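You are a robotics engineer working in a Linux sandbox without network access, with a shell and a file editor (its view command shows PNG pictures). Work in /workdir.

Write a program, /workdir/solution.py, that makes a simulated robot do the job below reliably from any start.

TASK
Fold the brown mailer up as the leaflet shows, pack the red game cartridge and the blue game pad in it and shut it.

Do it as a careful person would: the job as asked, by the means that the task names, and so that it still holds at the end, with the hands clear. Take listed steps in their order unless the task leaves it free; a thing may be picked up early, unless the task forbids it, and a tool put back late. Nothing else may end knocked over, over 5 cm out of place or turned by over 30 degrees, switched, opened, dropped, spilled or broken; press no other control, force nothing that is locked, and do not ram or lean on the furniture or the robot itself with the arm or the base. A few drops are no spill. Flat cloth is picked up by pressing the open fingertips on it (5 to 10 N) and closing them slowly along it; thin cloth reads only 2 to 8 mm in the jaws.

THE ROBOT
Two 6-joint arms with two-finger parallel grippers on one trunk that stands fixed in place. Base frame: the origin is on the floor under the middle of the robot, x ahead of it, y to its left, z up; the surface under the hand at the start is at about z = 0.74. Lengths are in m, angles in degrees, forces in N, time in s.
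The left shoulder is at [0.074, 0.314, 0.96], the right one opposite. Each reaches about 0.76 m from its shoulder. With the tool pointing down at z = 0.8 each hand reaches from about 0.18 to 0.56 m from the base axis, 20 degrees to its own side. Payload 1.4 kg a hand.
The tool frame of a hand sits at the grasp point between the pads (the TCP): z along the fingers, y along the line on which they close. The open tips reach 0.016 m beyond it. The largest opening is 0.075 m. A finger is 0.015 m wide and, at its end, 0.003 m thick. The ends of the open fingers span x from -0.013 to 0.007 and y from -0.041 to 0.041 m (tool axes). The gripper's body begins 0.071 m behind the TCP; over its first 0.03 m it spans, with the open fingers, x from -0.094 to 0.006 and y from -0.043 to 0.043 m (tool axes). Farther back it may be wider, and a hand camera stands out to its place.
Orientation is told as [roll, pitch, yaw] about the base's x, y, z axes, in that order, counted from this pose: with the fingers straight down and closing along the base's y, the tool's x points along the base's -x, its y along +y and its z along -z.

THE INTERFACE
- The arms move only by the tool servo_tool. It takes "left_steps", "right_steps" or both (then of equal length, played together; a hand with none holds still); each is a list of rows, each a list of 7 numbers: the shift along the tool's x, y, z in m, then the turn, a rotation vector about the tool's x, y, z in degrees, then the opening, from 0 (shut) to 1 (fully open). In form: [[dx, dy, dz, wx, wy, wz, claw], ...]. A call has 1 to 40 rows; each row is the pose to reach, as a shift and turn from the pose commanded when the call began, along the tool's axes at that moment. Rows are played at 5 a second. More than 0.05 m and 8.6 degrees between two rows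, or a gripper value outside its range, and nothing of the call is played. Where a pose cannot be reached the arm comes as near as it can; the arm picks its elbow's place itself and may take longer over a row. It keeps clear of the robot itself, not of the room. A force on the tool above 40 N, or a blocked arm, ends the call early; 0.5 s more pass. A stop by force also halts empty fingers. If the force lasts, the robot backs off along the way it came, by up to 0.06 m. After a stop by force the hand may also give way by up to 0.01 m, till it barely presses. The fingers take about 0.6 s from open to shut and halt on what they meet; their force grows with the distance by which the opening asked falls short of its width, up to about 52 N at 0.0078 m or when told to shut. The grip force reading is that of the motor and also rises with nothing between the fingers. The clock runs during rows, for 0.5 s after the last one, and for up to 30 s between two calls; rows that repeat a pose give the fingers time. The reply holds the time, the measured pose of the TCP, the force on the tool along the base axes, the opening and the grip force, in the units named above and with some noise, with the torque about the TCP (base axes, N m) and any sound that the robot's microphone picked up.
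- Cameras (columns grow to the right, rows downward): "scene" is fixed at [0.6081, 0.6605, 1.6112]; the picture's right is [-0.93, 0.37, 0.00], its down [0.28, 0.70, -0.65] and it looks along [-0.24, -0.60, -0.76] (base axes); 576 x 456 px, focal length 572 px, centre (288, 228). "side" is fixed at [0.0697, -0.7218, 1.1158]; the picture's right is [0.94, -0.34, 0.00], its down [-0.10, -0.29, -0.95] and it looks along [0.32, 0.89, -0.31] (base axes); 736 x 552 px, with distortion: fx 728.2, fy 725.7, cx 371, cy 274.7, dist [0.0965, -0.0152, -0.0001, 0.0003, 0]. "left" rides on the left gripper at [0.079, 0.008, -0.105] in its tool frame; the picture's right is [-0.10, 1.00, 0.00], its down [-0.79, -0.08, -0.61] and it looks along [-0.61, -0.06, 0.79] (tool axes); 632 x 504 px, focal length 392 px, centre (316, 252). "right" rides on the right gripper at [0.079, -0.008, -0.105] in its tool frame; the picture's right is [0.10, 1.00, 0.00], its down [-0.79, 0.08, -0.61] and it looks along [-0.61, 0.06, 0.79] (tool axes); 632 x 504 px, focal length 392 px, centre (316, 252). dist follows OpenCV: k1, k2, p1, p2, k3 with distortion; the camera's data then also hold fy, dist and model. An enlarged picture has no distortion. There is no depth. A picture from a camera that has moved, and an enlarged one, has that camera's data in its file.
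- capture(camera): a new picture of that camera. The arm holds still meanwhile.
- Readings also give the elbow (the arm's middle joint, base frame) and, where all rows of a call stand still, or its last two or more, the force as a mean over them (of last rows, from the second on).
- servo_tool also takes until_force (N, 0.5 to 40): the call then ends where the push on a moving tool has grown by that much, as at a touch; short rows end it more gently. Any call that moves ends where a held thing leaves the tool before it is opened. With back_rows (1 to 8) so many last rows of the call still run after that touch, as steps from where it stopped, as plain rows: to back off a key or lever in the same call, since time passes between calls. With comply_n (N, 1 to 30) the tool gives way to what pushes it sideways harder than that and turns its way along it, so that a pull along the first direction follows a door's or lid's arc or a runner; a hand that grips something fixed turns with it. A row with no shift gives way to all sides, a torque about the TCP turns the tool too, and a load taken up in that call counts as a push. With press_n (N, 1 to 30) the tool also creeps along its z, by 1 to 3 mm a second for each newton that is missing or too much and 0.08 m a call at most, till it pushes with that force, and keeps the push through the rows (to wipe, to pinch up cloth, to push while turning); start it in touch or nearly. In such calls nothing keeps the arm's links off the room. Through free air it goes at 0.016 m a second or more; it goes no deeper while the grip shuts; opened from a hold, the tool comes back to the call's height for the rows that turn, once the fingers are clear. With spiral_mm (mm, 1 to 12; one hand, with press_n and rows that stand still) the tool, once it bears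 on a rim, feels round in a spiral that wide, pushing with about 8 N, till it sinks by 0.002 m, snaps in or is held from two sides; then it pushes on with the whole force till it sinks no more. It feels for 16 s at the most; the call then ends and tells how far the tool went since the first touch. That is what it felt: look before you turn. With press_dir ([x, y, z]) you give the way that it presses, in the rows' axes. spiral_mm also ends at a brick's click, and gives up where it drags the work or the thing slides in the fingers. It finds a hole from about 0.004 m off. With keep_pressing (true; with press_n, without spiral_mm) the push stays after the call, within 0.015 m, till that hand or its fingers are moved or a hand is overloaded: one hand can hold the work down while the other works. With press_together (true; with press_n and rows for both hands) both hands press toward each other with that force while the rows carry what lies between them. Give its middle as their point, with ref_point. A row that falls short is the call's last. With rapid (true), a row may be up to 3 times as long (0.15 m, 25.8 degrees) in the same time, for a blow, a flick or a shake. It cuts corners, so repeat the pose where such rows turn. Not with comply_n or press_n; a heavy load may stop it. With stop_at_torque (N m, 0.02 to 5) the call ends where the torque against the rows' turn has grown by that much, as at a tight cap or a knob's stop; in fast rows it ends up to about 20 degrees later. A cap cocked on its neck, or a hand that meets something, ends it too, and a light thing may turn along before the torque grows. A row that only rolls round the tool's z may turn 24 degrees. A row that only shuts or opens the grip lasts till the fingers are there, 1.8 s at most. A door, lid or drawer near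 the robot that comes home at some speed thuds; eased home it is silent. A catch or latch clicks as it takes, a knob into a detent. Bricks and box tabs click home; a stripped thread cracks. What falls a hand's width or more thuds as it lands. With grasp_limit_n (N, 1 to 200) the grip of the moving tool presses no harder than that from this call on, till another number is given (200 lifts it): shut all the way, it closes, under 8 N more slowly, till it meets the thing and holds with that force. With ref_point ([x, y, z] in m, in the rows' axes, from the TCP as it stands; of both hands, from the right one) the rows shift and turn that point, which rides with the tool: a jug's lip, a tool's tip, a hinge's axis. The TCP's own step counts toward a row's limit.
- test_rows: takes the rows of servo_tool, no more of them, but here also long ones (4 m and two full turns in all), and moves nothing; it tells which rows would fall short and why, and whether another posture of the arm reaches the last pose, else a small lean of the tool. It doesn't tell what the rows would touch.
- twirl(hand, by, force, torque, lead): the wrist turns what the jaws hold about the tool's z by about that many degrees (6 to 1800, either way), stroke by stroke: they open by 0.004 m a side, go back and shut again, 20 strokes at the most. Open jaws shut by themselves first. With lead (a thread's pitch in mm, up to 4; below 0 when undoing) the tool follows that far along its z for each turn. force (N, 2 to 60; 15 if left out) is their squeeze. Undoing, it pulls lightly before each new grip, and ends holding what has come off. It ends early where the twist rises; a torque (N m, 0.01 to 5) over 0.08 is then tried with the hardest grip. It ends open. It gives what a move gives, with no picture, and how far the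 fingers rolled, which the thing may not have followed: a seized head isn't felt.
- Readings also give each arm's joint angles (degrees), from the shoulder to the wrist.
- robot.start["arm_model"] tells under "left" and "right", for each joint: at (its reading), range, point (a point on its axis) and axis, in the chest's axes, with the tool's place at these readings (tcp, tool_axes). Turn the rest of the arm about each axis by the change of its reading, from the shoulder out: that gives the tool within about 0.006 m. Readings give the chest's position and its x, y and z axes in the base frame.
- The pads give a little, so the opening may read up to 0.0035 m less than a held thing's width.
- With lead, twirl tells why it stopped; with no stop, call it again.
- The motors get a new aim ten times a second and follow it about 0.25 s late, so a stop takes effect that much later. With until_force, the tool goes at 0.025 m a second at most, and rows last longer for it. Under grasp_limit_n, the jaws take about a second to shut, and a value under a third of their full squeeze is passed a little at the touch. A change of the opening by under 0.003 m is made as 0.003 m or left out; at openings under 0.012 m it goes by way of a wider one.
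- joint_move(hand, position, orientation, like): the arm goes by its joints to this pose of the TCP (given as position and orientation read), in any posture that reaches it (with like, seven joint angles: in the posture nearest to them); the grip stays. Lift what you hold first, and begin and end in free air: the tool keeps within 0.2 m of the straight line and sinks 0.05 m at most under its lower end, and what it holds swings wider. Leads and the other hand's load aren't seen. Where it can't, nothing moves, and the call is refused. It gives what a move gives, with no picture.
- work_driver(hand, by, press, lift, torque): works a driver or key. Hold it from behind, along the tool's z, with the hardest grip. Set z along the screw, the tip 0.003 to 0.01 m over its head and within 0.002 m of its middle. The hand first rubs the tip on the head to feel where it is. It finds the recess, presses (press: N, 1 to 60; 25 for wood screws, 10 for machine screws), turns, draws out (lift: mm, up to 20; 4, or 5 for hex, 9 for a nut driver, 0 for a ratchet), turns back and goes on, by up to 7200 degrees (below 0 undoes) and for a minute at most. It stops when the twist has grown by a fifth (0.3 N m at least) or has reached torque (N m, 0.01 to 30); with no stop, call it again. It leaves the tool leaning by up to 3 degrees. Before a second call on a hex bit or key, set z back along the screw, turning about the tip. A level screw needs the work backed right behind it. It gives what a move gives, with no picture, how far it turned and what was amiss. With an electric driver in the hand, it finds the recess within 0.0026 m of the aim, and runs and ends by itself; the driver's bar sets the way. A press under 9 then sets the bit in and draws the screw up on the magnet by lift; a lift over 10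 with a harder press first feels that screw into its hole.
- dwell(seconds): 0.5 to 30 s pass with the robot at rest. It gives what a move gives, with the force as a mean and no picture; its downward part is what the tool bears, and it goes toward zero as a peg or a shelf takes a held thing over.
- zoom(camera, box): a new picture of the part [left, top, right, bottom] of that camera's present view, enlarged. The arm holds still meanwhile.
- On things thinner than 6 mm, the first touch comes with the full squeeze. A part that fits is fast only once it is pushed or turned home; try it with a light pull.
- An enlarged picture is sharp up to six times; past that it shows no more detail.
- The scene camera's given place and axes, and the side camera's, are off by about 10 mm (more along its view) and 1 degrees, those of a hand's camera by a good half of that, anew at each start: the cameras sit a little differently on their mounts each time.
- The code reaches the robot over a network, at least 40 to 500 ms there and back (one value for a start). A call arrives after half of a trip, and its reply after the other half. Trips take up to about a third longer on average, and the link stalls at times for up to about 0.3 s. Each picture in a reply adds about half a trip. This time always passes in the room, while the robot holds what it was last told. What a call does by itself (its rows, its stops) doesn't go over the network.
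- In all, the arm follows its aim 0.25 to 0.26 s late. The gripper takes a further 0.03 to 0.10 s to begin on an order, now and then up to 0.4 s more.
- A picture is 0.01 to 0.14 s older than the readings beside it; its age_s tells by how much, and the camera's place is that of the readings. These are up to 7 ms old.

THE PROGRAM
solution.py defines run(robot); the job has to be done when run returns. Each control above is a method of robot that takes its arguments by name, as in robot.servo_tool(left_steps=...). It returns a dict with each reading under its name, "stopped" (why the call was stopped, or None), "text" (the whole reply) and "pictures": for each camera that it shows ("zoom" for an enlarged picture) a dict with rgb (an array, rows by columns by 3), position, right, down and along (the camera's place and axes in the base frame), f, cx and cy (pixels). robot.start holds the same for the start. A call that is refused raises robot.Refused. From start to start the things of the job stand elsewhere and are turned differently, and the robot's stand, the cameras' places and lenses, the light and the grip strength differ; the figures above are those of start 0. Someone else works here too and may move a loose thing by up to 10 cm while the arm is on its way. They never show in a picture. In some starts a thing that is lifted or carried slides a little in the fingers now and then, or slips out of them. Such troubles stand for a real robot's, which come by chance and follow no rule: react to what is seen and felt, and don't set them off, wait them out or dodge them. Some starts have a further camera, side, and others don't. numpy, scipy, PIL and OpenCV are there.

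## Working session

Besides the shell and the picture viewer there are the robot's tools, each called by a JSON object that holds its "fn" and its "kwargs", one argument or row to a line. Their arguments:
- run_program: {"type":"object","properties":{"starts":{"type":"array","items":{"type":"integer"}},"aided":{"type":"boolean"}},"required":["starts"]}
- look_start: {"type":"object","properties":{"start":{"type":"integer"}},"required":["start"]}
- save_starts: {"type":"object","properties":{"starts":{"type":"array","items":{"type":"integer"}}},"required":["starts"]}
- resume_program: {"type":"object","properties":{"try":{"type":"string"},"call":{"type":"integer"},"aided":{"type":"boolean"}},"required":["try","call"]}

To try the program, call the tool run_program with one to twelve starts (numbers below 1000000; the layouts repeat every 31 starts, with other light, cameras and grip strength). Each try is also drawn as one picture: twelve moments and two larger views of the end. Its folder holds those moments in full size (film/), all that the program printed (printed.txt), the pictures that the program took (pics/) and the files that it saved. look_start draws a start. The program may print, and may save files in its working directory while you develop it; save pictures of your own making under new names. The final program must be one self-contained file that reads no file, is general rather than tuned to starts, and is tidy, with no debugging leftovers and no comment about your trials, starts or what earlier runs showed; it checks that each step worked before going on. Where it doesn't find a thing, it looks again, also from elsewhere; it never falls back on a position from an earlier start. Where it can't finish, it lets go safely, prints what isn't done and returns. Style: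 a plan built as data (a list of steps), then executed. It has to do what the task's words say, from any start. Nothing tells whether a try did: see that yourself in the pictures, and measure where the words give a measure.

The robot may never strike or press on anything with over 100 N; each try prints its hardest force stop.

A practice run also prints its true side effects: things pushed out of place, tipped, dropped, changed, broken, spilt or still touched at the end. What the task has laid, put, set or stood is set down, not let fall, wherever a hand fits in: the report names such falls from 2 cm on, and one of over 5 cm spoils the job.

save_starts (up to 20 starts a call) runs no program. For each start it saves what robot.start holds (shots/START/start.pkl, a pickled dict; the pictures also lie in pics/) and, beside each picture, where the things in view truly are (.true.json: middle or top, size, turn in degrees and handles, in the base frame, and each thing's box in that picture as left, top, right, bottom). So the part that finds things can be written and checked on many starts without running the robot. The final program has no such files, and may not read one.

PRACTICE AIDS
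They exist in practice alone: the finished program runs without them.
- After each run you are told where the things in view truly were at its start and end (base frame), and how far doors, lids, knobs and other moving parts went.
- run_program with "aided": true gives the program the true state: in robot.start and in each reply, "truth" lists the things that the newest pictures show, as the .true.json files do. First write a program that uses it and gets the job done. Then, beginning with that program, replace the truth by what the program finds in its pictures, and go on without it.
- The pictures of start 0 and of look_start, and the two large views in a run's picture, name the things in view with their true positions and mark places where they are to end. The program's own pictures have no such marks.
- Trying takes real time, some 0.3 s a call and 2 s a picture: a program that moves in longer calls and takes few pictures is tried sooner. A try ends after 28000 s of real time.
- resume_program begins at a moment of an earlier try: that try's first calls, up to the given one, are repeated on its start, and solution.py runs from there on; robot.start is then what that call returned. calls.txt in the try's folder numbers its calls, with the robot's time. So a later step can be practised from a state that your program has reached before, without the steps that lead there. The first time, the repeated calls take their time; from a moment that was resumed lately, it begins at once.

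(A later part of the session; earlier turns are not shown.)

```bash
cd /workdir && cat src/a_geom.py src/b_model.py src/e_hands.py src/f_job.py
```

```text
from collections import namedtuple

import cv2
import numpy as np
from scipy.sparse.csgraph import dijkstra
from scipy.spatial.transform import Rotation

# ---------------------------------------------------------------- geometry (mm, degrees)

TABLE = 740.0
HANDS = ("left", "right")
OTHER = {"left": "right", "right": "left"}
SIDE = {"left": 1, "right": -1}


def shift(x=0.0, y=0.0, z=0.0):
    m = np.eye(4)
    m[:3, 3] = x, y, z
    return m


def spin(axis, angle):
    """Turn about the x, y or z axis (0, 1, 2)."""
    m = np.eye(4)
    i, j = (axis + 1) % 3, (axis + 2) % 3
    m[i, i] = m[j, j] = cos(angle)
    m[j, i] = sin(angle)
    m[i, j] = -m[j, i]
    return m


def sin(angle):
    return np.sin(np.radians(angle))


def cos(angle):
    return np.cos(np.radians(angle))


def atan2(y, x):
    return np.degrees(np.arctan2(y, x))


def wrap(angle):
    return (angle + 180) % 360 - 180


def motion(v):
    """Pose from a shift and a rotation vector."""
    m = shift(*v[:3])
    m[:3, :3] = cv2.Rodrigues(np.radians(np.asarray(v[3:6], float)))[0]
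    return m


def twist(m):
    """Shift and rotation vector of a pose."""
    return np.r_[m[:3, 3], Rotation.from_matrix(m[:3, :3]).as_rotvec(degrees=True)]


def inverse(m):
    n = np.eye(4)
    n[:3, :3] = m[:3, :3].T
    n[:3, 3] = -m[:3, 3] @ m[:3, :3]
    return n


def place(m, points):
    return np.asarray(points, float) @ m[:3, :3].T + m[:3, 3]


def between(a, b, part):
    return a @ motion(twist(inverse(a) @ b) * part)


def unit(v):
    return v / (np.linalg.norm(v, axis=-1, keepdims=True) + 1e-12)


def norm(v):
    return np.linalg.norm(v, axis=-1)


# ---------------------------------------------------------------- the arms

LINKS = [((0, 0, 0), 2), ((20, 0, 0), 1), ((0, 0, 264), 1), ((245, 0, 60), 1), ((74, 0, 0), 2), ((0, 0, 0), 0)]
FLANGE = shift(166.3, 0, -44.1) @ spin(1, 90)
JOINT_LOW = np.array([-148, -88, -88, -88, -88, -118])
JOINT_HIGH = np.array([148, 118, 85, 88, 88, 118])
DOWN = spin(1, 180)


def arm_base(hand):
    return shift(60, 300 * SIDE[hand], 960)


def arm_frames(hand, q):
    """Frames of the six joints and of the tool."""
    frames = [arm_base(hand)]
    for (offset, axis), angle in zip(LINKS, q):
        frames.append(frames[-1] @ shift(*offset) @ spin(axis, angle))
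    return frames[1:] + [frames[-1] @ FLANGE]


def joints_for(hand, tool):
    """Joint angles for a tool pose, and the room left to the nearest limit (below 0: out of reach)."""
    wrist = inverse(arm_base(hand)) @ tool @ inverse(FLANGE)
    x, y, z = wrist[:3, 3]
    q1 = atan2(y, x)
    rest = spin(2, -q1) @ wrist
    q5 = atan2(rest[1, 0], np.hypot(rest[0, 0], rest[2, 0]))
    pitch = wrap(atan2(-rest[2, 0], rest[0, 0]) - 90) + 90
    roll = spin(2, -q5) @ spin(1, -pitch) @ rest
    r, h = np.hypot(x, y) - 20 - 74 * cos(pitch), z + 74 * sin(pitch)
    upper, fore, span = 264.0, np.hypot(245, 60), np.hypot(r, h)
    lift, bend = np.degrees(np.arccos(np.clip([(upper ** 2 + span ** 2 - fore ** 2) / (2 * upper * span),
                                               (span ** 2 - upper ** 2 - fore ** 2) / (2 * upper * fore)], -1, 1)))
    q2, q3 = atan2(r, h) - lift, bend - atan2(245, 60)
    q = np.array([q1, q2, q3, pitch - q2 - q3, q5, atan2(roll[2, 1], roll[1, 1])])
    return q, min((q - JOINT_LOW).min(), (JOINT_HIGH - q).min(), upper + fore - span)


def read_pose(reply, hand):
    m = shift(*np.multiply(reply[hand + "_position"], 1000))
    m[:3, :3] = Rotation.from_euler("xyz", reply[hand + "_orientation"], degrees=True).as_matrix()
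    return m @ DOWN
from a_geom import *

# ---------------------------------------------------------------- the mailer
# Mailer frame: origin under the middle of the base, x to the right, y toward the lid, z up.
# A panel is (parent, point on its crease, axis about which it folds in, outline on the flat blank).

CARD = 2.8


def _arc(x, y, radius, start, end):
    return [(x + radius * cos(a), y + radius * sin(a)) for a in np.linspace(start, end, 6)]


def _panels():
    panels = {
        "base": (None, (0, 0), (0, 0), [(-83.3, -49), (83.3, -49), (83.3, 49), (-83.3, 49)]),
        "front": ("base", (0, -49), (-1, 0),
                  [(80, -49), (-80, -49), (-80, -107), *_arc(0, -107, 11, 180, 0), (80, -107)]),
        "back": ("base", (0, 49), (1, 0), [(-80, 49), (80, 49), (80, 107), (-80, 107)]),
        "lid": ("back", (0, 107), (1, 0), [(-72, 107), (72, 107), (72, 201.4), (-72, 201.4)]),
        "flap": ("lid", (0, 201.4), (1, 0),
                 [(-67.5, 201.4), (67.5, 201.4), *_arc(45.5, 231, 22, 0, 90), *_arc(-45.5, 231, 22, 90, 180)])}
    ear = [(80, 52), (121, 52), (124.5, 56), (124.5, 88.5), (100, 103.5), (80, 105)]
    right_half = {
        "back ear": ("back", 80, ear),
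        "front ear": ("front", 80, [(x, -y) for x, y in ear[::-1]]),
        "outer wall": ("base", 83.3, [(83.3, -50), (141.3, -50), (141.3, 50), (83.3, 50)]),
        "wall top": ("outer wall", 141.3, [(141.3, -46), (148, -46), (148, 46), (141.3, 46)]),
        "inner wall": ("wall top", 148, [(148, -46), (202.5, -43), (202.5, -9), (204.6, -9),
                                         (204.6, 9), (202.5, 9), (202.5, 43), (148, 46)]),
        "wing": ("lid", 72, [(72, 109.6), (79.2, 110.4), (90.4, 115.4), (100.5, 123.5), (111.6, 135.6),
                             (120.5, 149.8), (120.5, 177.3), (72, 194.5)])}
    for sign, side in ((1, "right "), (-1, "left ")):
        for name, (parent, crease, outline) in right_half.items():
            panels[side + name] = (parent if parent in panels else side + parent, (sign * crease, 0), (0, -sign),
                                   [(sign * x, y) for x, y in outline[::sign]])
    return panels


PANELS = _panels()
PANEL = {name: i for i, name in enumerate(PANELS)}
CREASES = list(PANELS)[1:]
SLOTS = [[(s * 74.5, -10.5), (s * 74.5, 10.5), (s * 79, 10.5), (s * 79, -10.5)][::s] for s in (1, -1)]


def panel_frames(angles):
    """For each panel, the pose that takes its place on the flat blank (mid-plane) into the mailer frame."""
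    frames = [shift(z=CARD / 2)]
    for (parent, (x, y), axis, _), angle in zip(list(PANELS.values())[1:], angles):
        fold = spin(abs(axis[1]), angle * sum(axis))
        fold[:3, 3] = (x, y, 0) - fold[:3, :3] @ (x, y, 0)
        frames.append(frames[PANEL[parent]] @ fold)
    return np.array(frames)


def _panel_map():
    image = np.full((800, 880), -1, np.int8)
    for name, (*_, outline) in PANELS.items():
        cv2.fillPoly(image, [np.round((np.array(outline) + (220, 120)) * 32).astype(np.int32)], PANEL[name], shift=4)
    return image


PANEL_MAP = _panel_map()


def panel_at(points):
    """Number of the panel at points of the flat blank, or -1."""
    u = np.clip((points[..., 0] + 220.25) * 2, 0, 879).astype(int)
    v = np.clip((points[..., 1] + 120.25) * 2, 0, 799).astype(int)
    return PANEL_MAP[v, u]


def _rims(spacing=4.0):
    """Points along the panels' edges on both faces: panel, point, outward direction and neighbouring panel."""
    rows = []
    for panel, outline in [(PANEL[name], p[3]) for name, p in PANELS.items()] + [(0, slot) for slot in SLOTS]:
        corners = np.array(outline, float)
        for a, b in zip(corners, np.roll(corners, -1, 0)):
            count = int(round(norm(b - a) / spacing))
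            out = unit(b - a)[::-1] * (1, -1)
            for part in (np.arange(count) + 0.5) / max(count, 1):
                point = a + (b - a) * part
                beyond = -1 if outline in SLOTS else panel_at(point + 0.9 * out)
                rows += [(panel, *point, face * CARD / 2, *out, 0, beyond) for face in (1, -1)]
    rows = np.array(rows)
    return rows[:, 0].astype(int), rows[:, 1:4], rows[:, 4:7], rows[:, 7].astype(int)


RIM_PANEL, RIM_POINT, RIM_OUT, RIM_BEYOND = _rims()
from d_belief import *

# ---------------------------------------------------------------- moving the hands

OPEN = 75.0
TIP = 16.0
# A finger in slices: place along the tool's z, how far it reaches along -x, and its thickness.
FINGER = [(14.5, -6, 3), (8, -12, 4), (0, -20, 5.5), (-10, -29, 7), (-22, -40, 12), (-36, -62, 17), (-50, -97, 22)]


STIFFNESS = np.radians([80, 80, 80, 10, 10, 10]) * 1000

# A point of a hand's path: its pose, its opening (None: as before) and the force that its tips are to exert there.
Stop = namedtuple("Stop", "pose grip push", defaults=(None, (0, 0, 0)))


class Trouble(Exception):
    """A step cannot be done."""


def tip_levers(hand, q):
    """For each joint, the torque that balances a unit force of the tips along x, y and z."""
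    frames = arm_frames(hand, q)
    tips = place(frames[-1], (0, 0, TIP))
    return np.array([np.cross(f[:3, axis], tips - f[:3, 3]) for f, (_, axis) in zip(frames, LINKS)])


def pushing(hand, command, force):
    """The command at which the soft joints hold the tips at this place against a force."""
    q = joints_for(hand, command)[0]
    return arm_frames(hand, q + tip_levers(hand, q) @ force * (1 / STIFFNESS + JOINT_SAG / 1000))[-1]


def _hand_balls():
    finger = [(x, t / 2, z, t / 2) for z, far, t in FINGER
              for x in np.linspace(6 - t / 2, far + t / 2, 2 + int(-far / 16))]
    body = [(x, y, -74, 13) for x in np.linspace(-86, -6, 5) for y in (-31, -15.5, 0, 15.5, 31)]
    body += [(-46, 0, z, 31) for z in (-112, -140, -166)]
    body += [(x, 0, -125, 12) for x in (0, 25, 50)] + [(85, 0, -120, 20)]
    return np.array(finger), np.array(body, float)


FINGER_BALLS, BODY_BALLS = _hand_balls()


def robot_balls(hand, tool, opening):
    """Balls (x, y, z, radius) that stand for a hand and its arm."""
    finger = FINGER_BALLS + (0, opening / 2, 0, 0)
    balls = np.vstack([finger, finger * (1, -1, 1, 1), BODY_BALLS])
    balls[:, :3] = place(tool, balls[:, :3])
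    frames = arm_frames(hand, joints_for(hand, tool)[0])
    elbow, wrist = place(frames[2], (0, 0, 60)), frames[3][:3, 3]
    arm = np.c_[np.vstack([np.linspace(elbow, wrist, 6), frames[4][:3, 3]]), (40, 40, 42, 46, 54, 60, 56)]
    return np.vstack([balls, arm])


def stand_gap(balls):
    """Least distance of balls from the robot's stand, a beam with a post under each shoulder."""
    x, y, z, radius = balls.T
    beam = np.hypot(np.maximum(x - 170, 0), np.maximum(z - 870, 0))
    post = np.hypot(np.maximum(np.hypot(x - 60, abs(y) - 300) - 60, 0), np.maximum(z - 1020, 0))
    return (np.minimum(beam, post) - radius).min()


def _panel_sides():
    sides = np.tile([0, 0, 1e3], (len(PANELS), 16, 1))
    for i, (*_, outline) in enumerate(PANELS.values()):
        hull = cv2.convexHull(np.float32(outline))[:, 0]
        out = unit(np.roll(hull, -1, 0) - hull)[:, ::-1] * (1, -1)
        sides[i, :len(hull)] = np.c_[out, (out * hull).sum(1)]
    return sides


PANEL_SIDES = _panel_sides()


def panel_gaps(balls, panels):
    """Least distance of balls from each of the panels, which are given by their poses."""
    local = np.einsum("pji,pnj->pni", panels[:, :3, :3], balls[None, :, :3] - panels[:, None, :3, 3])
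    beside = (np.einsum("pni,pki->pnk", local[..., :2], PANEL_SIDES[..., :2]) - PANEL_SIDES[:, None, :, 2]).max(2)
    return (np.hypot(np.maximum(beside, 0), local[..., 2]) - np.minimum(balls[:, 3], 42) - CARD / 2).min(1)


def ball_gap(a, b):
    return (norm(a[:, None, :3] - b[None, :, :3]) - a[:, None, 3] - b[None, :, 3]).min()


class Hands:
    """Moves the hands to true poses: the errors that the belief knows of are taken out of each command."""

    def __init__(self, robot, belief):
        self.robot, self.belief, self.reply = robot, belief, robot.start
        self.sent = {hand: read_pose(self.reply, hand) for hand in HANDS}
        self.grip = {hand: min(self.opening(hand), OPEN) for hand in HANDS}

    def opening(self, hand):
        return self.reply[hand + "_opening"] * 1000

    def reading(self, hand):
        return read_pose(self.reply, hand)

    def pose(self, hand):
        return self.belief.true_tool(hand, self.reading(hand))

    def bearing(self, hand):
        """The true pose of a hand that pushes on something, and the force of its tips."""
        q = joints_for(hand, self.reading(hand))[0]
        torques = (joints_for(hand, self.sent[hand])[0] - q) * STIFFNESS
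        trust = 1 / np.array([4, 4, 4, 1, 1, 1])
        force = np.linalg.lstsq(tip_levers(hand, q) * trust[:, None], torques * trust, rcond=None)[0]
        return self.belief.true_tool(hand, arm_frames(hand, q - torques * JOINT_SAG / 1000)[-1]), force

    def aim(self, hand):
        return self.belief.true_tool(hand, self.sent[hand])

    def balls(self, hand):
        return robot_balls(hand, self.pose(hand), self.opening(hand))

    def room(self, hand, pose):
        """How far a pose is from the arm's limits and from the robot's stand."""
        return min(self.belief.command_for(hand, pose)[1], stand_gap(robot_balls(hand, pose, 50)))

    def _rows(self, hand, stops, pace):
        """Commands in short steps through stops, each a pose or a Stop."""
        rows, last, grip = [], self.sent[hand], self.grip[hand]
        for stop in stops:
            pose, opening, push = stop if isinstance(stop, Stop) else Stop(stop)
            opening = grip if opening is None else opening
            command, room = self.belief.command_for(hand, pose)
            command = pushing(hand, command, push)
            if min(room, joints_for(hand, command)[1]) < 0:
                raise Trouble(f"the {hand} hand cannot reach {np.round(pose[:3, 3])}")
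            way = twist(inverse(last) @ command)
            count = int(max(norm(way[:3]) / pace, norm(way[3:]) / min(7.5, pace / 2), abs(opening - grip) / (2.5 * pace))) + 1
            rows += [(between(last, command, k / count), grip + (opening - grip) * k / count) for k in range(1, count + 1)]
            last, grip = command, opening
        return rows

    def move(self, paths, pace=12.0, rest=1, **options):
        """Play paths for one hand or both; pace is in mm a row. Tells whether they ran to their end."""
        rows = {hand: self._rows(hand, stops, pace) for hand, stops in paths.items()}
        count = max(map(len, rows.values())) + rest
        rows = {hand: (r + r[-1:] * count)[:count] for hand, r in rows.items()}
        for first in range(0, count, 40):
            steps = {hand + "_steps": [[*(twist(inverse(self.sent[hand]) @ command) / (1e3, 1e3, 1e3, 1, 1, 1)).tolist(),
                                        float(np.clip(grip / OPEN, 0, 1))] for command, grip in r[first:first + 40]]
                     for hand, r in rows.items()}
            self.reply = self.robot.servo_tool(**steps, **options)
            for hand, r in rows.items():
                self.sent[hand], self.grip[hand] = r[first:first + 40][-1]
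            if self.reply["stopped"]:
                print("stopped:", self.reply["stopped"])
            astray = [hand for hand in rows if norm((self._motor_aim(hand) - self.sent[hand])[:3, 3]) > 35]
            for hand in rows if self.reply["stopped"] else astray:
                print("astray", hand, (self._motor_aim(hand) - self.sent[hand])[:3, 3])
                self.sent[hand] = self._motor_aim(hand)
            if self.reply["stopped"] or astray:
                return False
        return True

    def _motor_aim(self, hand):
        """The command that the motors really follow, told by their torques; the robot may have cut a move short."""
        q = joints_for(hand, self.reading(hand))[0]
        frames = arm_frames(hand, q)
        force, torque = np.array(self.reply[hand + "_contact_force"]), np.array(self.reply[hand + "_ft_torque"]) * 1000
        torques = [(np.cross((frames[-1] - f)[:3, 3], force) + torque) @ f[:3, axis] for f, (_, axis) in zip(frames, LINKS)]
        return arm_frames(hand, q - torques / STIFFNESS)[-1]

    def go(self, hand, *stops, **options):
        return self.move({hand: stops}, **options)

    def set_grip(self, hand, opening, **options):
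        return self.go(hand, Stop(self.aim(hand), opening), **{"pace": 30, "rest": 3, **options})

    def settle(self, hand, pose, within=1.0, tries=3, most=25.0):
        """Lead the command past the pose until the soft arm has really got there."""
        for _ in range(tries):
            now, aim = self.pose(hand), self.aim(hand)
            if norm(pose[:3, 3] - now[:3, 3]) < within and norm(twist(inverse(now) @ pose)[3:]) < within:
                return
            lead = aim[:3, 3] - now[:3, 3]
            aim[:3, :3] = pose[:3, :3] @ now[:3, :3].T @ aim[:3, :3]
            aim[:3, 3] = pose[:3, 3] + lead * min(1, most / (norm(lead) + 1e-6))
            self.go(hand, aim)

    def snap(self, camera):
        return self.robot.capture(camera=camera)["pictures"][camera]
from e_hands import *

# ---------------------------------------------------------------- the job

ALONG_PANEL = np.array([[0, 0, -1, 0], [1, 0, 0, 0], [0, -1, 0, 0], [0, 0, 0, 1.0]])


def upright(spot, yaw=0.0, lean=0.0, toward=0.0):
    """Tool with its tips at a spot, fingers down, its body leaning toward a compass direction."""
    return shift(*spot) @ spin(2, toward) @ spin(1, lean) @ spin(2, yaw - toward) @ DOWN @ shift(z=-TIP)


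def beside(crease, x, z, slope, camera, pitch=0.0, opening=0.0):
    """Tool with its outer fingertip at (x, z) of a crease's frame and its fingers rising from there at a slope.

    The camera is on the +y or -y side of that frame, and pitch leans the hand toward the camera."""
    return (crease @ shift(x, 0, z) @ spin(1, -slope) @ ALONG_PANEL @ spin(2, 90 - 90 * camera)
            @ spin(1, -pitch) @ shift(0, -camera * opening / 2, -TIP))


def pointing(tips, back, camera):
    """Tool with its tips at a spot, its body in one direction from there and its camera about in another."""
    z = -unit(np.asarray(back, float))
    y = unit(np.cross(z, camera))
    pose = shift(*tips)
    pose[:3, :3] = np.c_[np.cross(y, z), y, z]
    return pose @ shift(z=-TIP)


def polar(radius, angle, outside=0.0):
    """A point of a panel that is folded by an angle, or that far outside of it, in the crease's frame."""
    return radius * cos(angle) + outside * sin(angle), radius * sin(angle) - outside * cos(angle)


class Job:
    def __init__(self, robot):
        self.robot = robot
        start = robot.start
        self.belief = Belief({hand: fit_mount(start["pictures"][hand], hand, start[hand + "_opening"] * 1000)[0]
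                              for hand in HANDS})
        self.hands = Hands(robot, self.belief)

    # ------------------------------------------------------------ places

    def panels(self, **changed):
        angles = [changed.get(crease, self.belief.angle(crease)) for crease in CREASES]
        return self.belief.mailer() @ panel_frames(angles)

    def crease(self, name, along=0.0, **changed):
        """Frame on a crease: x out along the unfolded panel, z to the inside; along is a place on the flat blank."""
        parent, (x, y), axis, _ = PANELS[name]
        origin = (along, y) if axis[0] else (x, along)
        return self.panels(**changed)[PANEL[parent]] @ shift(*origin) @ spin(2, atan2(axis[0], -axis[1]))

    def spot(self, x, y, z=0.0):
        return place(self.belief.mailer(), (x, y, z))

    def heading(self):
        return self.belief.x[2]

    @staticmethod
    def near_side(crease):
        """Which side of a crease's frame is toward the robot."""
        return -np.sign(crease[0, 1])

    def gap(self, hand, pose, opening, other=None, panels=None):
        """How far a hand at this pose keeps from the table, the mailer and the other arm."""
        balls = robot_balls(hand, pose, opening)
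        other = self.hands.balls(OTHER[hand]) if other is None else other
        return min((balls[:, 2] - balls[:, 3]).min() - TABLE, ball_gap(balls, other),
                   panel_gaps(balls, self.panels() if panels is None else panels).min())

    # ------------------------------------------------------------ travelling

    def travel(self, hand, goal, opening=None):
        """Through free air to a pose, by the shortest way that keeps clear."""
        ends = [Stop(self.hands.aim(hand), self.hands.grip[hand]), Stop(goal, self.hands.grip[hand] if opening is None else opening)]
        other, panels = self.hands.balls(OTHER[hand]), self.panels()
        end_gaps = [self.gap(hand, pose, grip, other, panels) for pose, grip, _ in ends]
        end_room = min(1, *(self.hands.room(hand, end.pose) for end in ends))

        def spare(pose, grip, _):
            need = min(18, *(gap + 0.25 * norm(pose[:3, 3] - end.pose[:3, 3]) for gap, end in zip(end_gaps, ends)))
            return self.gap(hand, pose, grip, other, panels) - need if self.hands.room(hand, pose) >= end_room else -99

        nodes = ends + [Stop(way, grip) for pose, grip, _ in ends for far in (30, 80) for way in (pose @ shift(z=-far), shift(z=far) @ pose)]
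        for count, slack in ((0, 2), (40, 2), (120, 10)):
            nodes = nodes[:10] + [node for node in self._waypoints(hand, ends, count) if spare(*node) > -slack]
            path = self._route(hand, nodes, lambda stop: spare(*stop) > -slack)
            if path:
                if not self.hands.go(hand, *path, pace=35):
                    raise Trouble(f"the {hand} hand was held up on its way")
                return
        raise Trouble(f"no free way for the {hand} hand")

    @staticmethod
    def _waypoints(hand, ends, count):
        """Poses scattered over the room between and above two ends."""
        chance = np.random.default_rng(0)
        for _ in range(count):
            part = chance.uniform()
            pose = arm_frames(hand, sum(w * joints_for(hand, end.pose)[0] for w, end in zip((1 - part, part), ends)))[-1]
            spot = ends[0].pose[:3, 3] * (1 - part) + ends[1].pose[:3, 3] * part + chance.uniform((-130, -110, 10), (60, 110, 190))
            pose = spin(2, joints_for(hand, pose)[0][0]) @ spin(1, chance.uniform(-45, 5)) @ spin(2, -joints_for(hand, pose)[0][0]) @ pose
            pose[:3, 3] = spot
            yield Stop(pose, ends[1].grip)

    def _route(self, hand, nodes, clear):
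        """The shortest clear chain of legs from the first node to the second."""
        cost = np.array([[25 + norm(twist(inverse(a.pose) @ b.pose) * (1, 1, 1, 2, 2, 2)) for b in nodes] for a in nodes])
        legs = {}
        for _ in range(150):
            length, before = dijkstra(cost, indices=0, return_predecessors=True)
            if np.isinf(length[1]):
                break
            chain = [1]
            while chain[0]:
                chain.insert(0, before[chain[0]])
            for a, b in zip(chain, chain[1:]):
                if (a, b) not in legs:
                    poses = self._leg(hand, nodes[a].pose, nodes[b].pose)
                    legs[a, b] = list(map(Stop, poses, np.linspace(nodes[a].grip, nodes[b].grip, len(poses) + 1)[1:]))
                    if not all(map(clear, legs[a, b][::-1])):
                        cost[a, b] = np.inf
                        break
            else:
                return [stop for leg in zip(chain, chain[1:]) for stop in legs[leg]]
        return None

    @staticmethod
    def _leg(hand, a, b):
        """Poses from a to b: the tips on a straight line, the hand turning as its joints would."""
        (qa, _), (qb, _) = joints_for(hand, a), joints_for(hand, b)
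        count = int(np.ceil(max(norm(b[:3, 3] - a[:3, 3]) / 25, norm(twist(inverse(a) @ b)[3:]) / 6) - 1e-3))
        poses = []
        for part in np.arange(1, count + 1) / max(count, 1):
            pose = arm_frames(hand, qa + (qb - qa) * part)[-1]
            pose[:3, 3] = a[:3, 3] + (b[:3, 3] - a[:3, 3]) * part
            poses.append(pose)
        return poses[:-1] + [b]

    def stand_by(self, hand):
        self.travel(hand, upright((300, 330 * SIDE[hand], TABLE + 170)))

    # ------------------------------------------------------------ looking

    def camera(self, hand, pose=None):
        return (self.hands.pose(hand) if pose is None else pose) @ self.belief.mounts[hand]

    def glance(self, hand):
        """Take a picture from where the hand is and fit the mailer to it."""
        picture = self.hands.snap(hand)
        hidden = ball_mask(picture, self.camera(hand), self.hands.balls(OTHER[hand]), 8)
        return self.belief.see(picture, hand, self.hands.reading(hand), hidden)

    def viewpoints(self, hand, target, distances=(220, 280)):
        """Poses of the tool from which its camera has a target in the free, upper part of its picture."""
        toward_base = atan2(*(arm_base(hand)[:3, 3] - target)[1::-1])
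        to_tool = spin(0, -13) @ inverse(self.belief.mounts[hand])
        for distance in distances:
            for rise, count in ((80, 6), (60, 10), (42, 12), (25, 12)):
                for bearing in toward_base + np.arange(count) * 360 / count:
                    for roll in (0, 50, -50):
                        pose = (shift(*target) @ spin(2, bearing) @ spin(1, -rise) @ shift(distance) @ spin(1, -90)
                                @ spin(2, -90 + roll) @ to_tool)
                        if self.hands.room(hand, pose) > 6:
                            yield pose

    def look(self, hand, *creases, unlike=()):
        """Look at the mailer from where its place and the named creases show best."""
        wanted = [0, 1, 2] * (not creases) + [ANGLES.start + CREASES.index(crease) for crease in creases]
        panels, other = self.panels(), self.hands.balls(OTHER[hand])
        target = np.mean([place(panels[PANEL[name]], (*np.mean(PANELS[name][3], 0), 0)) for name in creases or ["base"]], 0)
        lens, now, best = self.robot.start["pictures"][hand], self.hands.aim(hand), []
        own = ball_mask(lens, self.camera(hand, now), robot_balls(hand, now, OPEN)[:2 * len(FINGER_BALLS) + 25], 5)
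        for pose in self.viewpoints(hand, target):
            camera = self.camera(hand, pose)
            if self.gap(hand, pose, OPEN, other, panels) > 25 and all(norm(camera[:3, 3] - spot) > 90 for spot in unlike):
                effort = norm(joints_for(hand, pose)[0] - joints_for(hand, now)[0]) / 500
                best.append((self.belief.worth(lens, camera, own | ball_mask(lens, camera, other, 8), wanted) - effort, pose))
        if not best:
            raise Trouble("no place to look from")
        pose = max(best, key=lambda view: view[0])[1]
        self.travel(hand, pose, OPEN)
        return self.glance(hand)
```

```bash
cd /workdir && cat src/g_fold.py dev/xp.py dev/mk.py dev/dry.py
```

```text
from f_job import *

# ---------------------------------------------------------------- folding

Hold = namedtuple("Hold", "hand pose force pinch")
OUTWARD = {"left": -1, "right": 1}


def rest_angle(peak):
    """Where a crease comes back to after it was held at a peak angle for some seconds."""
    return 0.63 * (peak - 11.5)


def down(pose, force, grip=None):
    return Stop(pose, grip, (0, 0, -force))


class Folder(Job):
    hold = None

    # ------------------------------------------------------------ holding the mailer

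    def approach(self, hand, pose, opening, away=None):
        """Travel to a place short of a pose, get there exactly, and go on to the pose."""
        before = pose @ shift(z=-40) if away is None else shift(*away) @ pose
        self.travel(hand, before, opening)
        self.hands.settle(hand, before, 1.5)
        self.hands.go(hand, pose, pace=8)

    def press(self, hand, spot, yaw, lean, toward, opening, force):
        """Hold the mailer down with the fingertips at a spot of its own frame."""
        pose = upright(spot, yaw, lean, toward)
        lowest = place(pose, [(x, y * (opening / 2 + 3), TIP) for x in (-6, 6) for y in (-1, 1)])[:, 2].min()
        pose = self.belief.mailer() @ shift(z=spot[2] - lowest) @ pose
        self.approach(hand, shift(z=4) @ pose, opening, (0, 0, 16))
        self.hands.go(hand, down(pose, force), pace=20, rest=0)
        self.hold = Hold(hand, pose, force, False)

    def press_flat(self, hand, x, y, yaw, lean, toward, opening, force):
        """The same on the blank as it lies across, with x counted away from the robot."""
        if cos(self.heading()) < 0:
            x, yaw, toward = -x, 180 - yaw, 180 - toward
        self.press(hand, (x, y, CARD), yaw, lean, toward, opening, force)

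    def pinch(self, hand, pose):
        """Shut the fingers on card."""
        self.hands.go(hand, Stop(pose, 0), pace=5, rest=3)
        self.hold = Hold(hand, pose, 0, True)
        if not 1 < self.hands.opening(hand) < 7:
            raise Trouble(f"the {hand} hand missed the card")

    def wall_grip(self, wall, along, radius, angle, camera, pitch):
        return beside(self.crease(wall, along), *polar(radius, angle), max(angle, 66), camera, pitch)

    def hold_wall(self, hand, wall):
        """Hold the front or the back wall upright by its end, and the mailer down with it."""
        side = OUTWARD[hand]
        along, radius, pitch = {"front": (58, 36, 30), "back": (71, 48, -47)}[wall]
        grip = lambda angle: self.wall_grip(wall, along * side, radius, angle, side, pitch)
        angle = self.belief.angle(wall)
        self.approach(hand, grip(angle), 24)
        self.hands.settle(hand, grip(angle), 1.5)
        self.pinch(hand, grip(angle))
        self.hands.go(hand, down(grip(89), 8), pace=8)
        self.hold = Hold(hand, grip(89), 8, True)
        self.belief.expect(wall, 89, 1)
        self.note(hand, "holds")  # dev

    def let_go(self):
        if self.hold:
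            hand, pose, _, pinch = self.hold
            self.hold = None
            self.hands.go(hand, pose, pace=25, rest=0)
            if pinch:
                self.hands.set_grip(hand, 30)
            self.hands.go(hand, pose @ shift(z=-45), pace=20, rest=0)

    def sweep(self, hand, crease, path, start, end, push, most, step, tip=(0, 0, TIP), inward=0.0):
        """Lead a fingertip round a crease, pushing as hard as the panel has resisted so far."""
        angle = start
        for _ in range(int((end - start) / step) + 5):
            goal = min(angle + step, end)
            self.hands.go(hand, *[Stop(path(a), None, crease[:3, :3] @ np.insert(polar(-inward, a, -push), 1, 0))
                                  for a in np.linspace(angle, goal, 4)[1:]], pace=9, rest=0)
            pose, force = self.hands.bearing(hand)
            x, _, z = place(inverse(crease) @ pose, tip)
            angle = goal + wrap(atan2(z, x) - goal)
            force = force @ crease[:3, :3]
            push = np.clip(force[2] * cos(angle) - force[0] * sin(angle) + 0.3 * (goal - angle > 3), 0, most)
            self.note(hand, f"sweep {goal:.0f}", crease, tip)  # dev
            if angle > end - 2.5:
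                break
        return angle

    def wait(self, seconds):
        self.hands.reply = self.robot.dwell(seconds=seconds)

    # ------------------------------------------------------------ the blank lies across

    def hand_at(self, panel):
        """The hand on whose side a panel lies."""
        return "left" if PANELS[panel][1][1] * cos(self.heading()) > 0 else "right"

    def fold_flat(self, name, along, reach, peak, seconds):
        """Pry a panel off the table by its edge with the pad of one finger, then push it over from below."""
        hand, hands, (holder, held, weight, _) = OTHER[self.hold.hand], self.hands, self.hold
        crease, opening, edge = self.crease(name, along), 30, reach - 1
        camera = self.near_side(crease)
        tip = (0, camera * opening / 2, TIP)
        at = lambda x, z, slope: beside(crease, x, z, slope, camera, 0, opening)
        force = lambda x, z: crease[:3, :3] @ (x, 0, z)
        over = lambda a: at(*polar(reach - np.interp(a, (0, 30, 60), (2, 8, 13)), a), np.interp(a, (65, 125, 150), (72, 45, 60)))
        seat = lambda slope: [at(edge + 11, 3, slope), Stop(at(edge + 5, -1, slope), None, force(0, -2)),
                              Stop(at(edge, -1, slope), None, force(-2, -5))]
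        brace = lambda against: [Stop(held, None, force(against, -weight))]
        self.approach(hand, at(edge + 13, 10, 81), opening, (0, 0, 6))
        hands.move({hand: [*seat(81), Stop(at(edge, -1, 81), None, force(-10, -5))], holder: brace(6)}, pace=7, rest=0)
        self.note(hand, "seat", crease, tip)  # dev
        hands.go(hand, *[Stop(at(*polar(edge, a, 1), 81), None, force(*polar(-min(10 + 0.4 * a, 14), a, -min(0.45 * a, 6))))
                         for a in (1, 8, 16, 26, 36)], pace=9, rest=0)
        self.note(hand, "lift", crease, tip)  # dev
        hands.move({hand: [at(*polar(edge + 2, 36), 81), at(edge + 18, 30, 81), at(edge + 18, 12, 72), *seat(72)[:2],
                           Stop(over(1), None, force(-4, 0))], holder: brace(3)}, pace=10, rest=0)
        self.note(hand, "again", crease, tip)  # dev
        reached = self.sweep(hand, crease, over, 1, peak, 4, 20, 22, tip, 3)
        self.wait(seconds)
        clear = rest_angle(reached) - 15
        hands.move({hand: [*map(over, np.linspace(reached, clear, 6)), shift(z=35) @ over(clear)], holder: brace(0)}, pace=14, rest=0)
        self.let_go()
        self.belief.expect(name, rest_angle(reached), 8)
        self.belief.jostle(2, 1)

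    def fold_front(self):
        """Bend the front wall so far over that it stays upright."""
        self.press_flat(OTHER[self.hand_at("front")], -35, 24, 60, 28, 60, 50, 17)
        self.fold_flat("front", -35 * np.sign(cos(self.heading())), 58, 151, 6)
        for side in HANDS:
            self.belief.expect(side + " front ear", -30, 10)

    def fold_flap(self):
        """Bend the tuck flap up a little, so that a finger can get under it."""
        self.press_flat(OTHER[self.hand_at("flap")], -15, 135, 300, 14, 300, 50, 17)
        self.fold_flat("flap", 0, 51.6, 55, 0.5)

    def raise_back(self):
        """Lift the lid by its flap, and the back wall with it."""
        hand, crease = self.hand_at("back"), self.crease("back")
        self.press_flat(OTHER[hand], 0, 25, 0, 33, 280, 0, 10)
        at = lambda x, z, slope=34: beside(crease, x, z, slope, self.near_side(crease))
        over = lambda a: at(*polar(np.interp(a, (2, 14), (182, 179)), a), np.interp(a, (5, 90), (34, 50)))
        self.approach(hand, at(198, 11), 0, crease[:3, :3] @ (17, 0, 13))
        self.hands.go(hand, at(182, 6), *[Stop(over(a), None, (0, 0, 1.2)) for a in (4, 7, 11, 16, 22)], pace=8, rest=0)
        self.sweep(hand, crease, over, 22, 110, 1.2, 3, 30)
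        self.wait(5)
        self.hands.go(hand, *map(over, np.linspace(110, 45, 6)), over(45) @ shift(z=-50), pace=20, rest=0)
        self.let_go()
        self.belief.expect("back", 50, 6)
        self.belief.expect("lid", 1, 2)
        self.belief.jostle(2, 1)

    def turn_box(self, x, y):
        """Take the mailer by its front wall and bring it to a place, with that wall toward the robot."""
        hand = "left" if wrap(self.heading() + 90) > 0 else "right"
        grip = self.wall_grip("front", 0, 36, self.belief.angle("front"), OUTWARD[hand], 20)
        self.approach(hand, grip, 24)
        self.pinch(hand, grip)
        start, held = self.belief.x[:3].copy(), inverse(self.belief.mailer()) @ self.hands.pose(hand)
        at = lambda p: shift(p[0], p[1], TABLE) @ spin(2, p[2]) @ held
        goal = (x, y, start[2] + wrap(-90 - start[2]))
        self.hands.go(hand, *map(at, np.linspace(start, goal, 10)))
        self.hands.settle(hand, at(goal), 2)
        mailer = self.hands.pose(hand) @ inverse(held)
        self.belief.x[:3] = *mailer[:2, 3], atan2(mailer[1, 0], mailer[0, 0])
        self.belief.jostle(4, 2)
        self.hold = self.hold._replace(pose=self.hands.aim(hand))
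        self.let_go()

    # ------------------------------------------------------------ the front faces the robot

    def bend_back(self, hand):
        """Take the back wall by its ear and bend it far over."""
        side, peak = OUTWARD[hand], 130
        grip = lambda angle, along=104: self.wall_grip("back", along * side, 35, angle, side, -32)
        angle = self.belief.angle("back")
        angle = max(angle, (angle + 66) / 2 - 2)
        self.approach(hand, grip(angle), 32, (grip(angle, 146) - grip(angle))[:3, 3])
        self.hands.settle(hand, grip(angle), 1.5)
        self.pinch(hand, grip(max(angle, 66)))
        self.hands.go(hand, *[down(grip(a), 3) for a in np.linspace(max(angle, 66), peak, 9)], pace=10)
        self.note(hand, "bent")  # dev
        self.wait(6)
        self.hands.go(hand, *map(grip, np.linspace(peak, 76, 6)))
        self.hold = self.hold._replace(pose=grip(76))
        self.let_go()
        self.belief.expect("back", rest_angle(peak), 4)
        self.belief.jostle(5, 3)

    def tab_pose(self, name, angle, radius, height, stance, **changed):
        """Shut fingers behind a tab on the side of an upright panel. Their stance is the bearing and the size
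        of their lean and the bearing of the camera, all counted like the tab's angle."""
        parent, (x, _), _, _ = PANELS[name]
        panel, hinge = self.panels(**changed)[PANEL[parent]], PANELS[parent][1][1]
        out, up, inward = panel[:3, 0] * np.sign(x), panel[:3, 1] * np.sign(hinge), panel[:3, 2]
        toward = lambda a: cos(a) * out + sin(a) * inward
        bearing, lean, camera = (np.interp(angle, (0, 140), ends) for ends in zip(*stance))
        return pointing(place(panel, (x, hinge + np.sign(hinge) * height, 0)) + radius * toward(angle),
                        cos(lean) * up + sin(lean) * toward(bearing), toward(camera))

    def fold_ear(self, side, wall):
        name, peak = f"{side} {wall} ear", 124
        stance = {"back": ((28, 54, 92), (72, 50, 140)), "front": ((15, 32, -10), (45, 28, 15))}[wall]
        over = lambda a, radius=31, height=36: self.tab_pose(name, a, radius, height, stance)
        behind = min(self.belief.angle(name), 40) - 19
        self.approach(side, over(behind, 40), 0, (over(behind + 5, 62, 50) - over(behind, 40))[:3, 3])
        crease = self.crease(name, np.sign(PANELS[wall][1][1]) * 85)
        self.note(side, "behind", crease)  # dev
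        self.sweep(side, crease, over, behind, peak, 1.8, 3, 40)
        self.wait(4)
        self.hands.go(side, *map(over, np.linspace(peak, 55, 5)), over(55, 40, 80), pace=16, rest=0)
        self.belief.expect(name, rest_angle(peak + 14), 8)
        self.note(side, "ear")  # dev

    def astride(self, side, z, opening, x=CARD / 2, slope=90, force=(0, 0)):
        """The open fingers over a side wall, with the outer tip at (x, z) of the outer wall's crease."""
        crease = self.crease(side + " outer wall", -14)
        pose = beside(crease, x, z, slope, self.near_side(crease), np.interp(z, (25, 60), (26, 38)), opening)
        return Stop(pose, opening, crease[:3, :3] @ (force[0], 0, force[1]))

    def raise_side(self, side):
        """Tip the mailer, slip a finger under one side and lift that side upright."""
        hands, (holder, held, weight, _) = self.hands, self.hold
        crease = self.crease(side + " outer wall", -14)
        far_edge = crease @ shift(-166.6, 0, -CARD / 2)
        tipped = lambda angle, force: down(far_edge @ spin(1, -angle) @ inverse(far_edge) @ held, force)
        at = lambda x, z, slope=35, pitch=0: beside(crease, x, z, slope, self.near_side(crease), pitch)
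        over = lambda a: at(*polar(98, a, 3), np.interp(a, (20, 92), (35, 70)), np.interp(a, (20, 80), (0, 38)))
        self.travel(side, at(150, 30), 0)
        hands.settle(side, at(150, 30), 2)
        hands.go(holder, *[tipped(a, 2) for a in (0, 5, 10)], pace=6)
        self.note(side, "tipped", crease)  # dev
        hands.go(side, at(130, 11), over(6), pace=8)
        hands.move({holder: [tipped(10, 2), tipped(5, 2), tipped(0, 3), tipped(0, weight)],
                    side: [down(over(a), -1) for a in (12, 18, 24, 30)]}, pace=6, rest=0)
        self.note(side, "lifted", crease)  # dev
        self.sweep(side, crease, over, 30, 92, 1.1, 2, 32)

    def curl_side(self, side):
        """With one finger outside the outer wall, the other leads the inner wall over and down."""
        def curl(angle):
            x, z = np.array((0, 58)) + polar(6.7, 90 + angle / 2) + polar(34, 90 + angle, 3)
            opening = max(np.interp(angle, (10, 60), (0, 1)) * (np.interp(angle, (110, 150), (12, CARD / 2)) - x), 0)
            force = np.array(polar(0, 90 + angle, -2.6)) * (np.interp(angle, (110, 150), (1, 0)), 1)
            return self.astride(side, z, opening, x + opening, np.interp(angle, (0, 50), (70, 90)), force)

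        for angles in ((10, 20, 30, 40), (50, 60, 70, 80), (90, 100, 110, 120)):  # dev
            self.hands.go(side, *map(curl, angles), pace=6, rest=0)  # dev
            self.note(side, f"curl {angles[-1]}", self.crease(side + " outer wall", -14))  # dev
        self.hands.go(side, *map(curl, range(130, 160, 10)), pace=6, rest=0)
        self.note(side, "curled", self.crease(side + " outer wall", -14))  # dev

    def squeeze_side(self, side):
        """Slowly squeeze the double wall near its foot, so that the tab finds its slot."""
        hands = self.hands
        hands.go(side, self.astride(side, 16, 28))
        hands.settle(side, self.astride(side, 16, 28).pose, 1.5)
        for opening in (20, 16.5, 13):
            hands.go(side, self.astride(side, 16, opening), pace=2, rest=2)
            self.note(side, f"squeeze {opening}", self.crease(side + " outer wall", -14))  # dev
        hands.go(side, self.astride(side, 12, 13, force=(0, -3)), pace=3, rest=5)
        self.note(side, "dragged", self.crease(side + " outer wall", -14))  # dev
        hands.go(side, self.astride(side, 16, 13), self.astride(side, 16, 22, 6), pace=3)
        hands.go(side, self.astride(side, 80, 22, 6))
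        self.note(side, "up")  # dev

    def press_top(self, side):
        """Push the top of a double wall down till its tab is home."""
        top = lambda z, force=0: self.astride(side, z, 0, -4.5, force=(0, -force))
        self.hands.go(side, top(80), top(66))
        self.hands.settle(side, top(66).pose, 1.5)
        self.hands.go(side, top(61, 4), top(61, 14), rest=4)
        self.note(side, "pressed")  # dev
        self.hands.go(side, top(61), top(90), pace=20)
from g_fold import *
import pickle, os, time, json, re
np.set_printoptions(precision=1, suppress=True, linewidth=200)
TOP=Folder
TN={'front wall':'front','back wall':'back','tuck flap':'flap','left lid wing':'left wing','right lid wing':'right wing'}
def short(n): return ''.join(w[0].upper() if w in('left','right') else w[:3] for w in n.split())
class Spy:
    def __init__(s,robot,n=0):
        s.r=robot; s.start=robot.start; s.Refused=robot.Refused; s.n=s.n0=n; s.ang={}; s.things={}; s.note(robot.start)
    def note(s,r):
        s.fresh=set()
        for t in r.get('truth',[]):
            if 'now' in t: k=TN.get(t['name'][13:],t['name'][13:]); s.ang[k]=t['now']; s.fresh.add(k)
            else: s.things[t['name']]=t
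        snd=[l for l in r.get('text','').split('\n') if l.strip() and not re.match(r'time_s|(left|right)_(mean|pos|ori|con|ft_|ope|gri|joi|elb)|chest|(left|right) joints allow|truth|taken|Picture|picture',l)]
        if snd and s.n>s.n0: print('   TEXT',s.n,[l[:300] for l in snd])
    def __getattr__(s,k):
        f=getattr(s.r,k)
        def g(*a,**kw):
            r=f(*a,**kw); s.n+=1; s.note(r); return r
        return g
class Dev(TOP):
    last={}
    def note(j,h,tag,K=None,pt=(0,0,TIP)):
        a=j.robot.ang; t=j.robot.things.get('brown mailer'); s=''
        if K is not None:
            P,F=j.hands.bearing(h); p=place(inverse(K)@P,pt); F=F@K[:3,:3]; b=atan2(p[2],p[0])
            s=f'r{np.hypot(p[0],p[2]):.0f} b{b:.0f} y{p[1]:.0f} Fr{F[0]*cos(b)+F[2]*sin(b):.1f} Ft{F[2]*cos(b)-F[0]*sin(b):.1f} '
        if t and j.robot.fresh: a={**a,'x':t['centre'][0]*1000,'y':t['centre'][1]*1000,'yaw':t['yaw'],'tilt':t['tilt']}
        ch={k:v for k,v in a.items() if abs(v-j.last.get(k,0))>0.9}; j.last={**j.last,**ch}
        print(f'  #{j.robot.n} {tag} {s}op{j.hands.opening(h):.1f} |',' '.join(f'{short(k)} {v:g}' for k,v in ch.items()))
def dev_job(robot,src=None,call=None):
    spy=Spy(robot,call or 0)
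    if src:
        ck=pickle.load(open(f'/workdir/runs/{src}/ck{call}.pkl','rb'))
        spy.start=dict(robot.start); spy.start['pictures']=ck['pictures']
        j=Dev.__new__(Dev); j.__dict__.update(ck['job']); j.robot=spy; j.belief=Belief(ck['mounts']); j.belief.x,j.belief.cov=ck['x'],ck['cov']
        j.hands=Hands(spy,j.belief); j.hands.sent,j.hands.grip=ck['sent'],ck['grip']; spy.ang={**ck['ang'],**spy.ang}; spy.things={**ck['things'],**spy.things}
    else: j=Dev(spy)
    see=j.belief.see
    def logged(picture,hand,reading,hidden,*a,**kw):
        b=j.belief; x0,c0=b.x.copy(),b.cov.copy(); q=see(picture,hand,reading,hidden,*a,**kw)
        pickle.dump(dict(picture=picture,hand=hand,reading=reading,hidden=np.packbits(hidden),x=x0,cov=c0,mounts=b.mounts,ang=dict(spy.ang),fresh=spy.fresh,things=spy.things,x1=b.x.copy()),open(f'see{spy.n:03d}.pkl','wb'))
        sd=np.sqrt(np.diag(b.cov))
        print(f'  see#{spy.n}',hand,'q',q and round(q,2),'pose',b.x[:3],'d',b.x[:3]-x0[:3],' '.join(f'{short(c)} {x0[6+i]:.0f}>{b.x[6+i]:.1f}~{sd[6+i]:.1f}({spy.ang.get(c)}{"" if c in spy.fresh else "?"})' for i,c in enumerate(CREASES) if c0[6+i,6+i]>4 or abs(b.x[6+i]-spy.ang.get(c,0))>3))
        return q
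    j.belief.see=logged
    return j
def ck(j,tag=''):
    j.hands.move({'left':[j.hands.aim('left')]},rest=0)
    s=j.robot
    pickle.dump(dict(job={k:v for k,v in j.__dict__.items() if k not in('robot','belief','hands') and not callable(v)},pictures={h:s.start['pictures'][h] for h in HANDS},mounts=j.belief.mounts,x=j.belief.x,cov=j.belief.cov,sent=j.hands.sent,grip=j.hands.grip,ang=s.ang,things=s.things),open(f'ck{s.n}.pkl','wb'))
    print(f'== ck {s.n} {tag} t={j.hands.reply["time_s"]}',tr(j))
def tr(j):
    s=j.robot; t=s.things.get('brown mailer')
    return f'{t and t["centre"]} {t and t["yaw"]} {t and t["tilt"]} '+' '.join(f'{short(k)} {v}{"" if k in s.fresh else "?"}' for k,v in s.ang.items() if abs(v)>0.4)
def show(j,h,tag='',K=None,pt=(0,0,TIP)):
    K=j.belief.mailer() if K is None else K; P=inverse(K)@j.hands.pose(h); A=inverse(K)@j.hands.aim(h)
    print(f'  {tag} #{j.robot.n} {h} tip',place(P,pt),'lead',place(A,pt)-place(P,pt),'F',np.array(j.hands.reply[h+'_contact_force'])@K[:3,:3],'op',round(j.hands.opening(h),1),'|',tr(j))
def seed(j):
    t=j.robot.things['brown mailer']
    for i,(v,s) in enumerate(zip([t['centre'][0]*1000,t['centre'][1]*1000,t['yaw']],(3,3,1))): j.belief.loosen(i,s,v)
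def sync(j,*names):
    for c in names or CREASES:
        if c in j.robot.fresh: j.belief.expect(c,j.robot.ang[c],0.3)
def guess(j,name,a):
    j.belief.expect(name,a,8); sync(j,name)
def stiff(j,h):
    H=j.hands; q=joints_for(h,H.reading(h))[0]; qs=joints_for(h,H.sent[h])[0]; Fr=arm_frames(h,q)
    F=np.array(H.reply[h+'_contact_force']); Tq=np.array(H.reply[h+'_ft_torque'])
    tau=np.array([(np.cross((Fr[6][:3,3]-f[:3,3])/1000,F)+Tq)@f[:3,a] for f,(_,a) in zip(Fr,LINKS)])
    print('    dq',(q-qs).round(2).tolist(),'tau',tau.round(2).tolist(),'k',(tau/np.radians(q-qs)).round(0).tolist())
def force(j,h):
    H=j.hands; q=joints_for(h,H.reading(h))[0]; qs=joints_for(h,H.sent[h])[0]; Fr=arm_frames(h,q); p=place(Fr[6],(0,0,TIP))
    J=np.array([np.cross(f[:3,a],p-f[:3,3]) for f,(_,a) in zip(Fr,LINKS)]); w=1/np.array([4,4,4,1,1,1.])
    return np.linalg.lstsq(J*w[:,None],(qs-q)*STIFFNESS*w,rcond=None)[0]
def follow(j):
    if not j.robot.fresh: j.tp=getattr(j,"tp",None); return
    """move the believed pose by as much as the true pose has moved since the last call"""
    t=j.robot.things['brown mailer']; p=np.array([t['centre'][0]*1000,t['centre'][1]*1000,t['yaw']])
    if hasattr(j,'tp'): d=p-j.tp; d[2]=wrap(d[2]); j.belief.x[:3]+=d
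    j.tp=p
#!/usr/bin/env python3
"""mk.py [extra dev files]: src/*.py + extras -> solution.py"""
import sys,glob,re,py_compile
parts=sorted(glob.glob('/workdir/src/[a-y]_*.py'))+(['/workdir/dev/'+f for f in sys.argv[1:]] if sys.argv[1:] else glob.glob('/workdir/src/z_*.py'))
out='\n\n'.join(re.sub(r'^from ([a-z]_\w+|xp|x\w+lib) import \*\n+','',open(f).read(),flags=re.M) for f in parts)
open('/workdir/solution.py','w').write(out); py_compile.compile('/workdir/solution.py',doraise=True); print(len(out.splitlines()),'lines')
"""dry.py module [src call]: run a program on a kinematic stand-in (no physics)"""
import sys; sys.path[:0]=['/workdir/src','/workdir/dev']
from xp import *
import importlib
class Dry:
    Refused=RuntimeError
    def __init__(s,start=3,ck=None):
        s.start=dict(pickle.load(open(f'/workdir/shots/{start}/start.pkl','rb'))); s.t=0; s.pics=s.start['pictures']
        s.cmd={h:read_pose(s.start,h) for h in HANDS}; s.op={h:75. for h in HANDS}
        if ck: c=pickle.load(open(ck,'rb')); s.cmd,s.op=dict(c['sent']),dict(c['grip'])
        s.start.update(s.reply())
    def reply(s):
        r=dict(stopped=None,text='',time_s=round(s.t,1),pictures=s.pics)
        for h in HANDS:
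            m=s.cmd[h]@DOWN
            r.update({h+'_position':m[:3,3]/1000,h+'_orientation':Rotation.from_matrix(m[:3,:3]).as_euler('xyz',degrees=True),h+'_contact_force':[0,0,0],h+'_ft_torque':[0,0,0],h+'_opening':max(s.op[h],2.5)/1000,h+'_gripper_force':0})
        return r
    def servo_tool(s,**kw):
        for h in HANDS:
            if h+'_steps' in kw:
                rows=kw[h+'_steps']; n=len(rows); last=np.eye(4)
                for r in rows:
                    m=motion(np.multiply(r[:6],(1e3,1e3,1e3,1,1,1))); d=twist(inverse(last)@m); last=m
                    assert norm(d[:3])<=50 and norm(d[3:])<=8.6,d
                s.cmd[h]=s.cmd[h]@m; s.op[h]=rows[-1][6]*75
        s.t+=n/5+0.8; return s.reply()
    def dwell(s,seconds): s.t+=seconds; return s.reply()
    def capture(s,camera): return s.reply()
if __name__=='__main__':
    Belief.see=lambda *a,**k: 0.9
    m=importlib.import_module(sys.argv[1]); os.chdir('/tmp')
    m.run(Dry(ck=f'/workdir/runs/{sys.argv[2]}/ck{sys.argv[3]}.pkl' if sys.argv[2:] else None))
```

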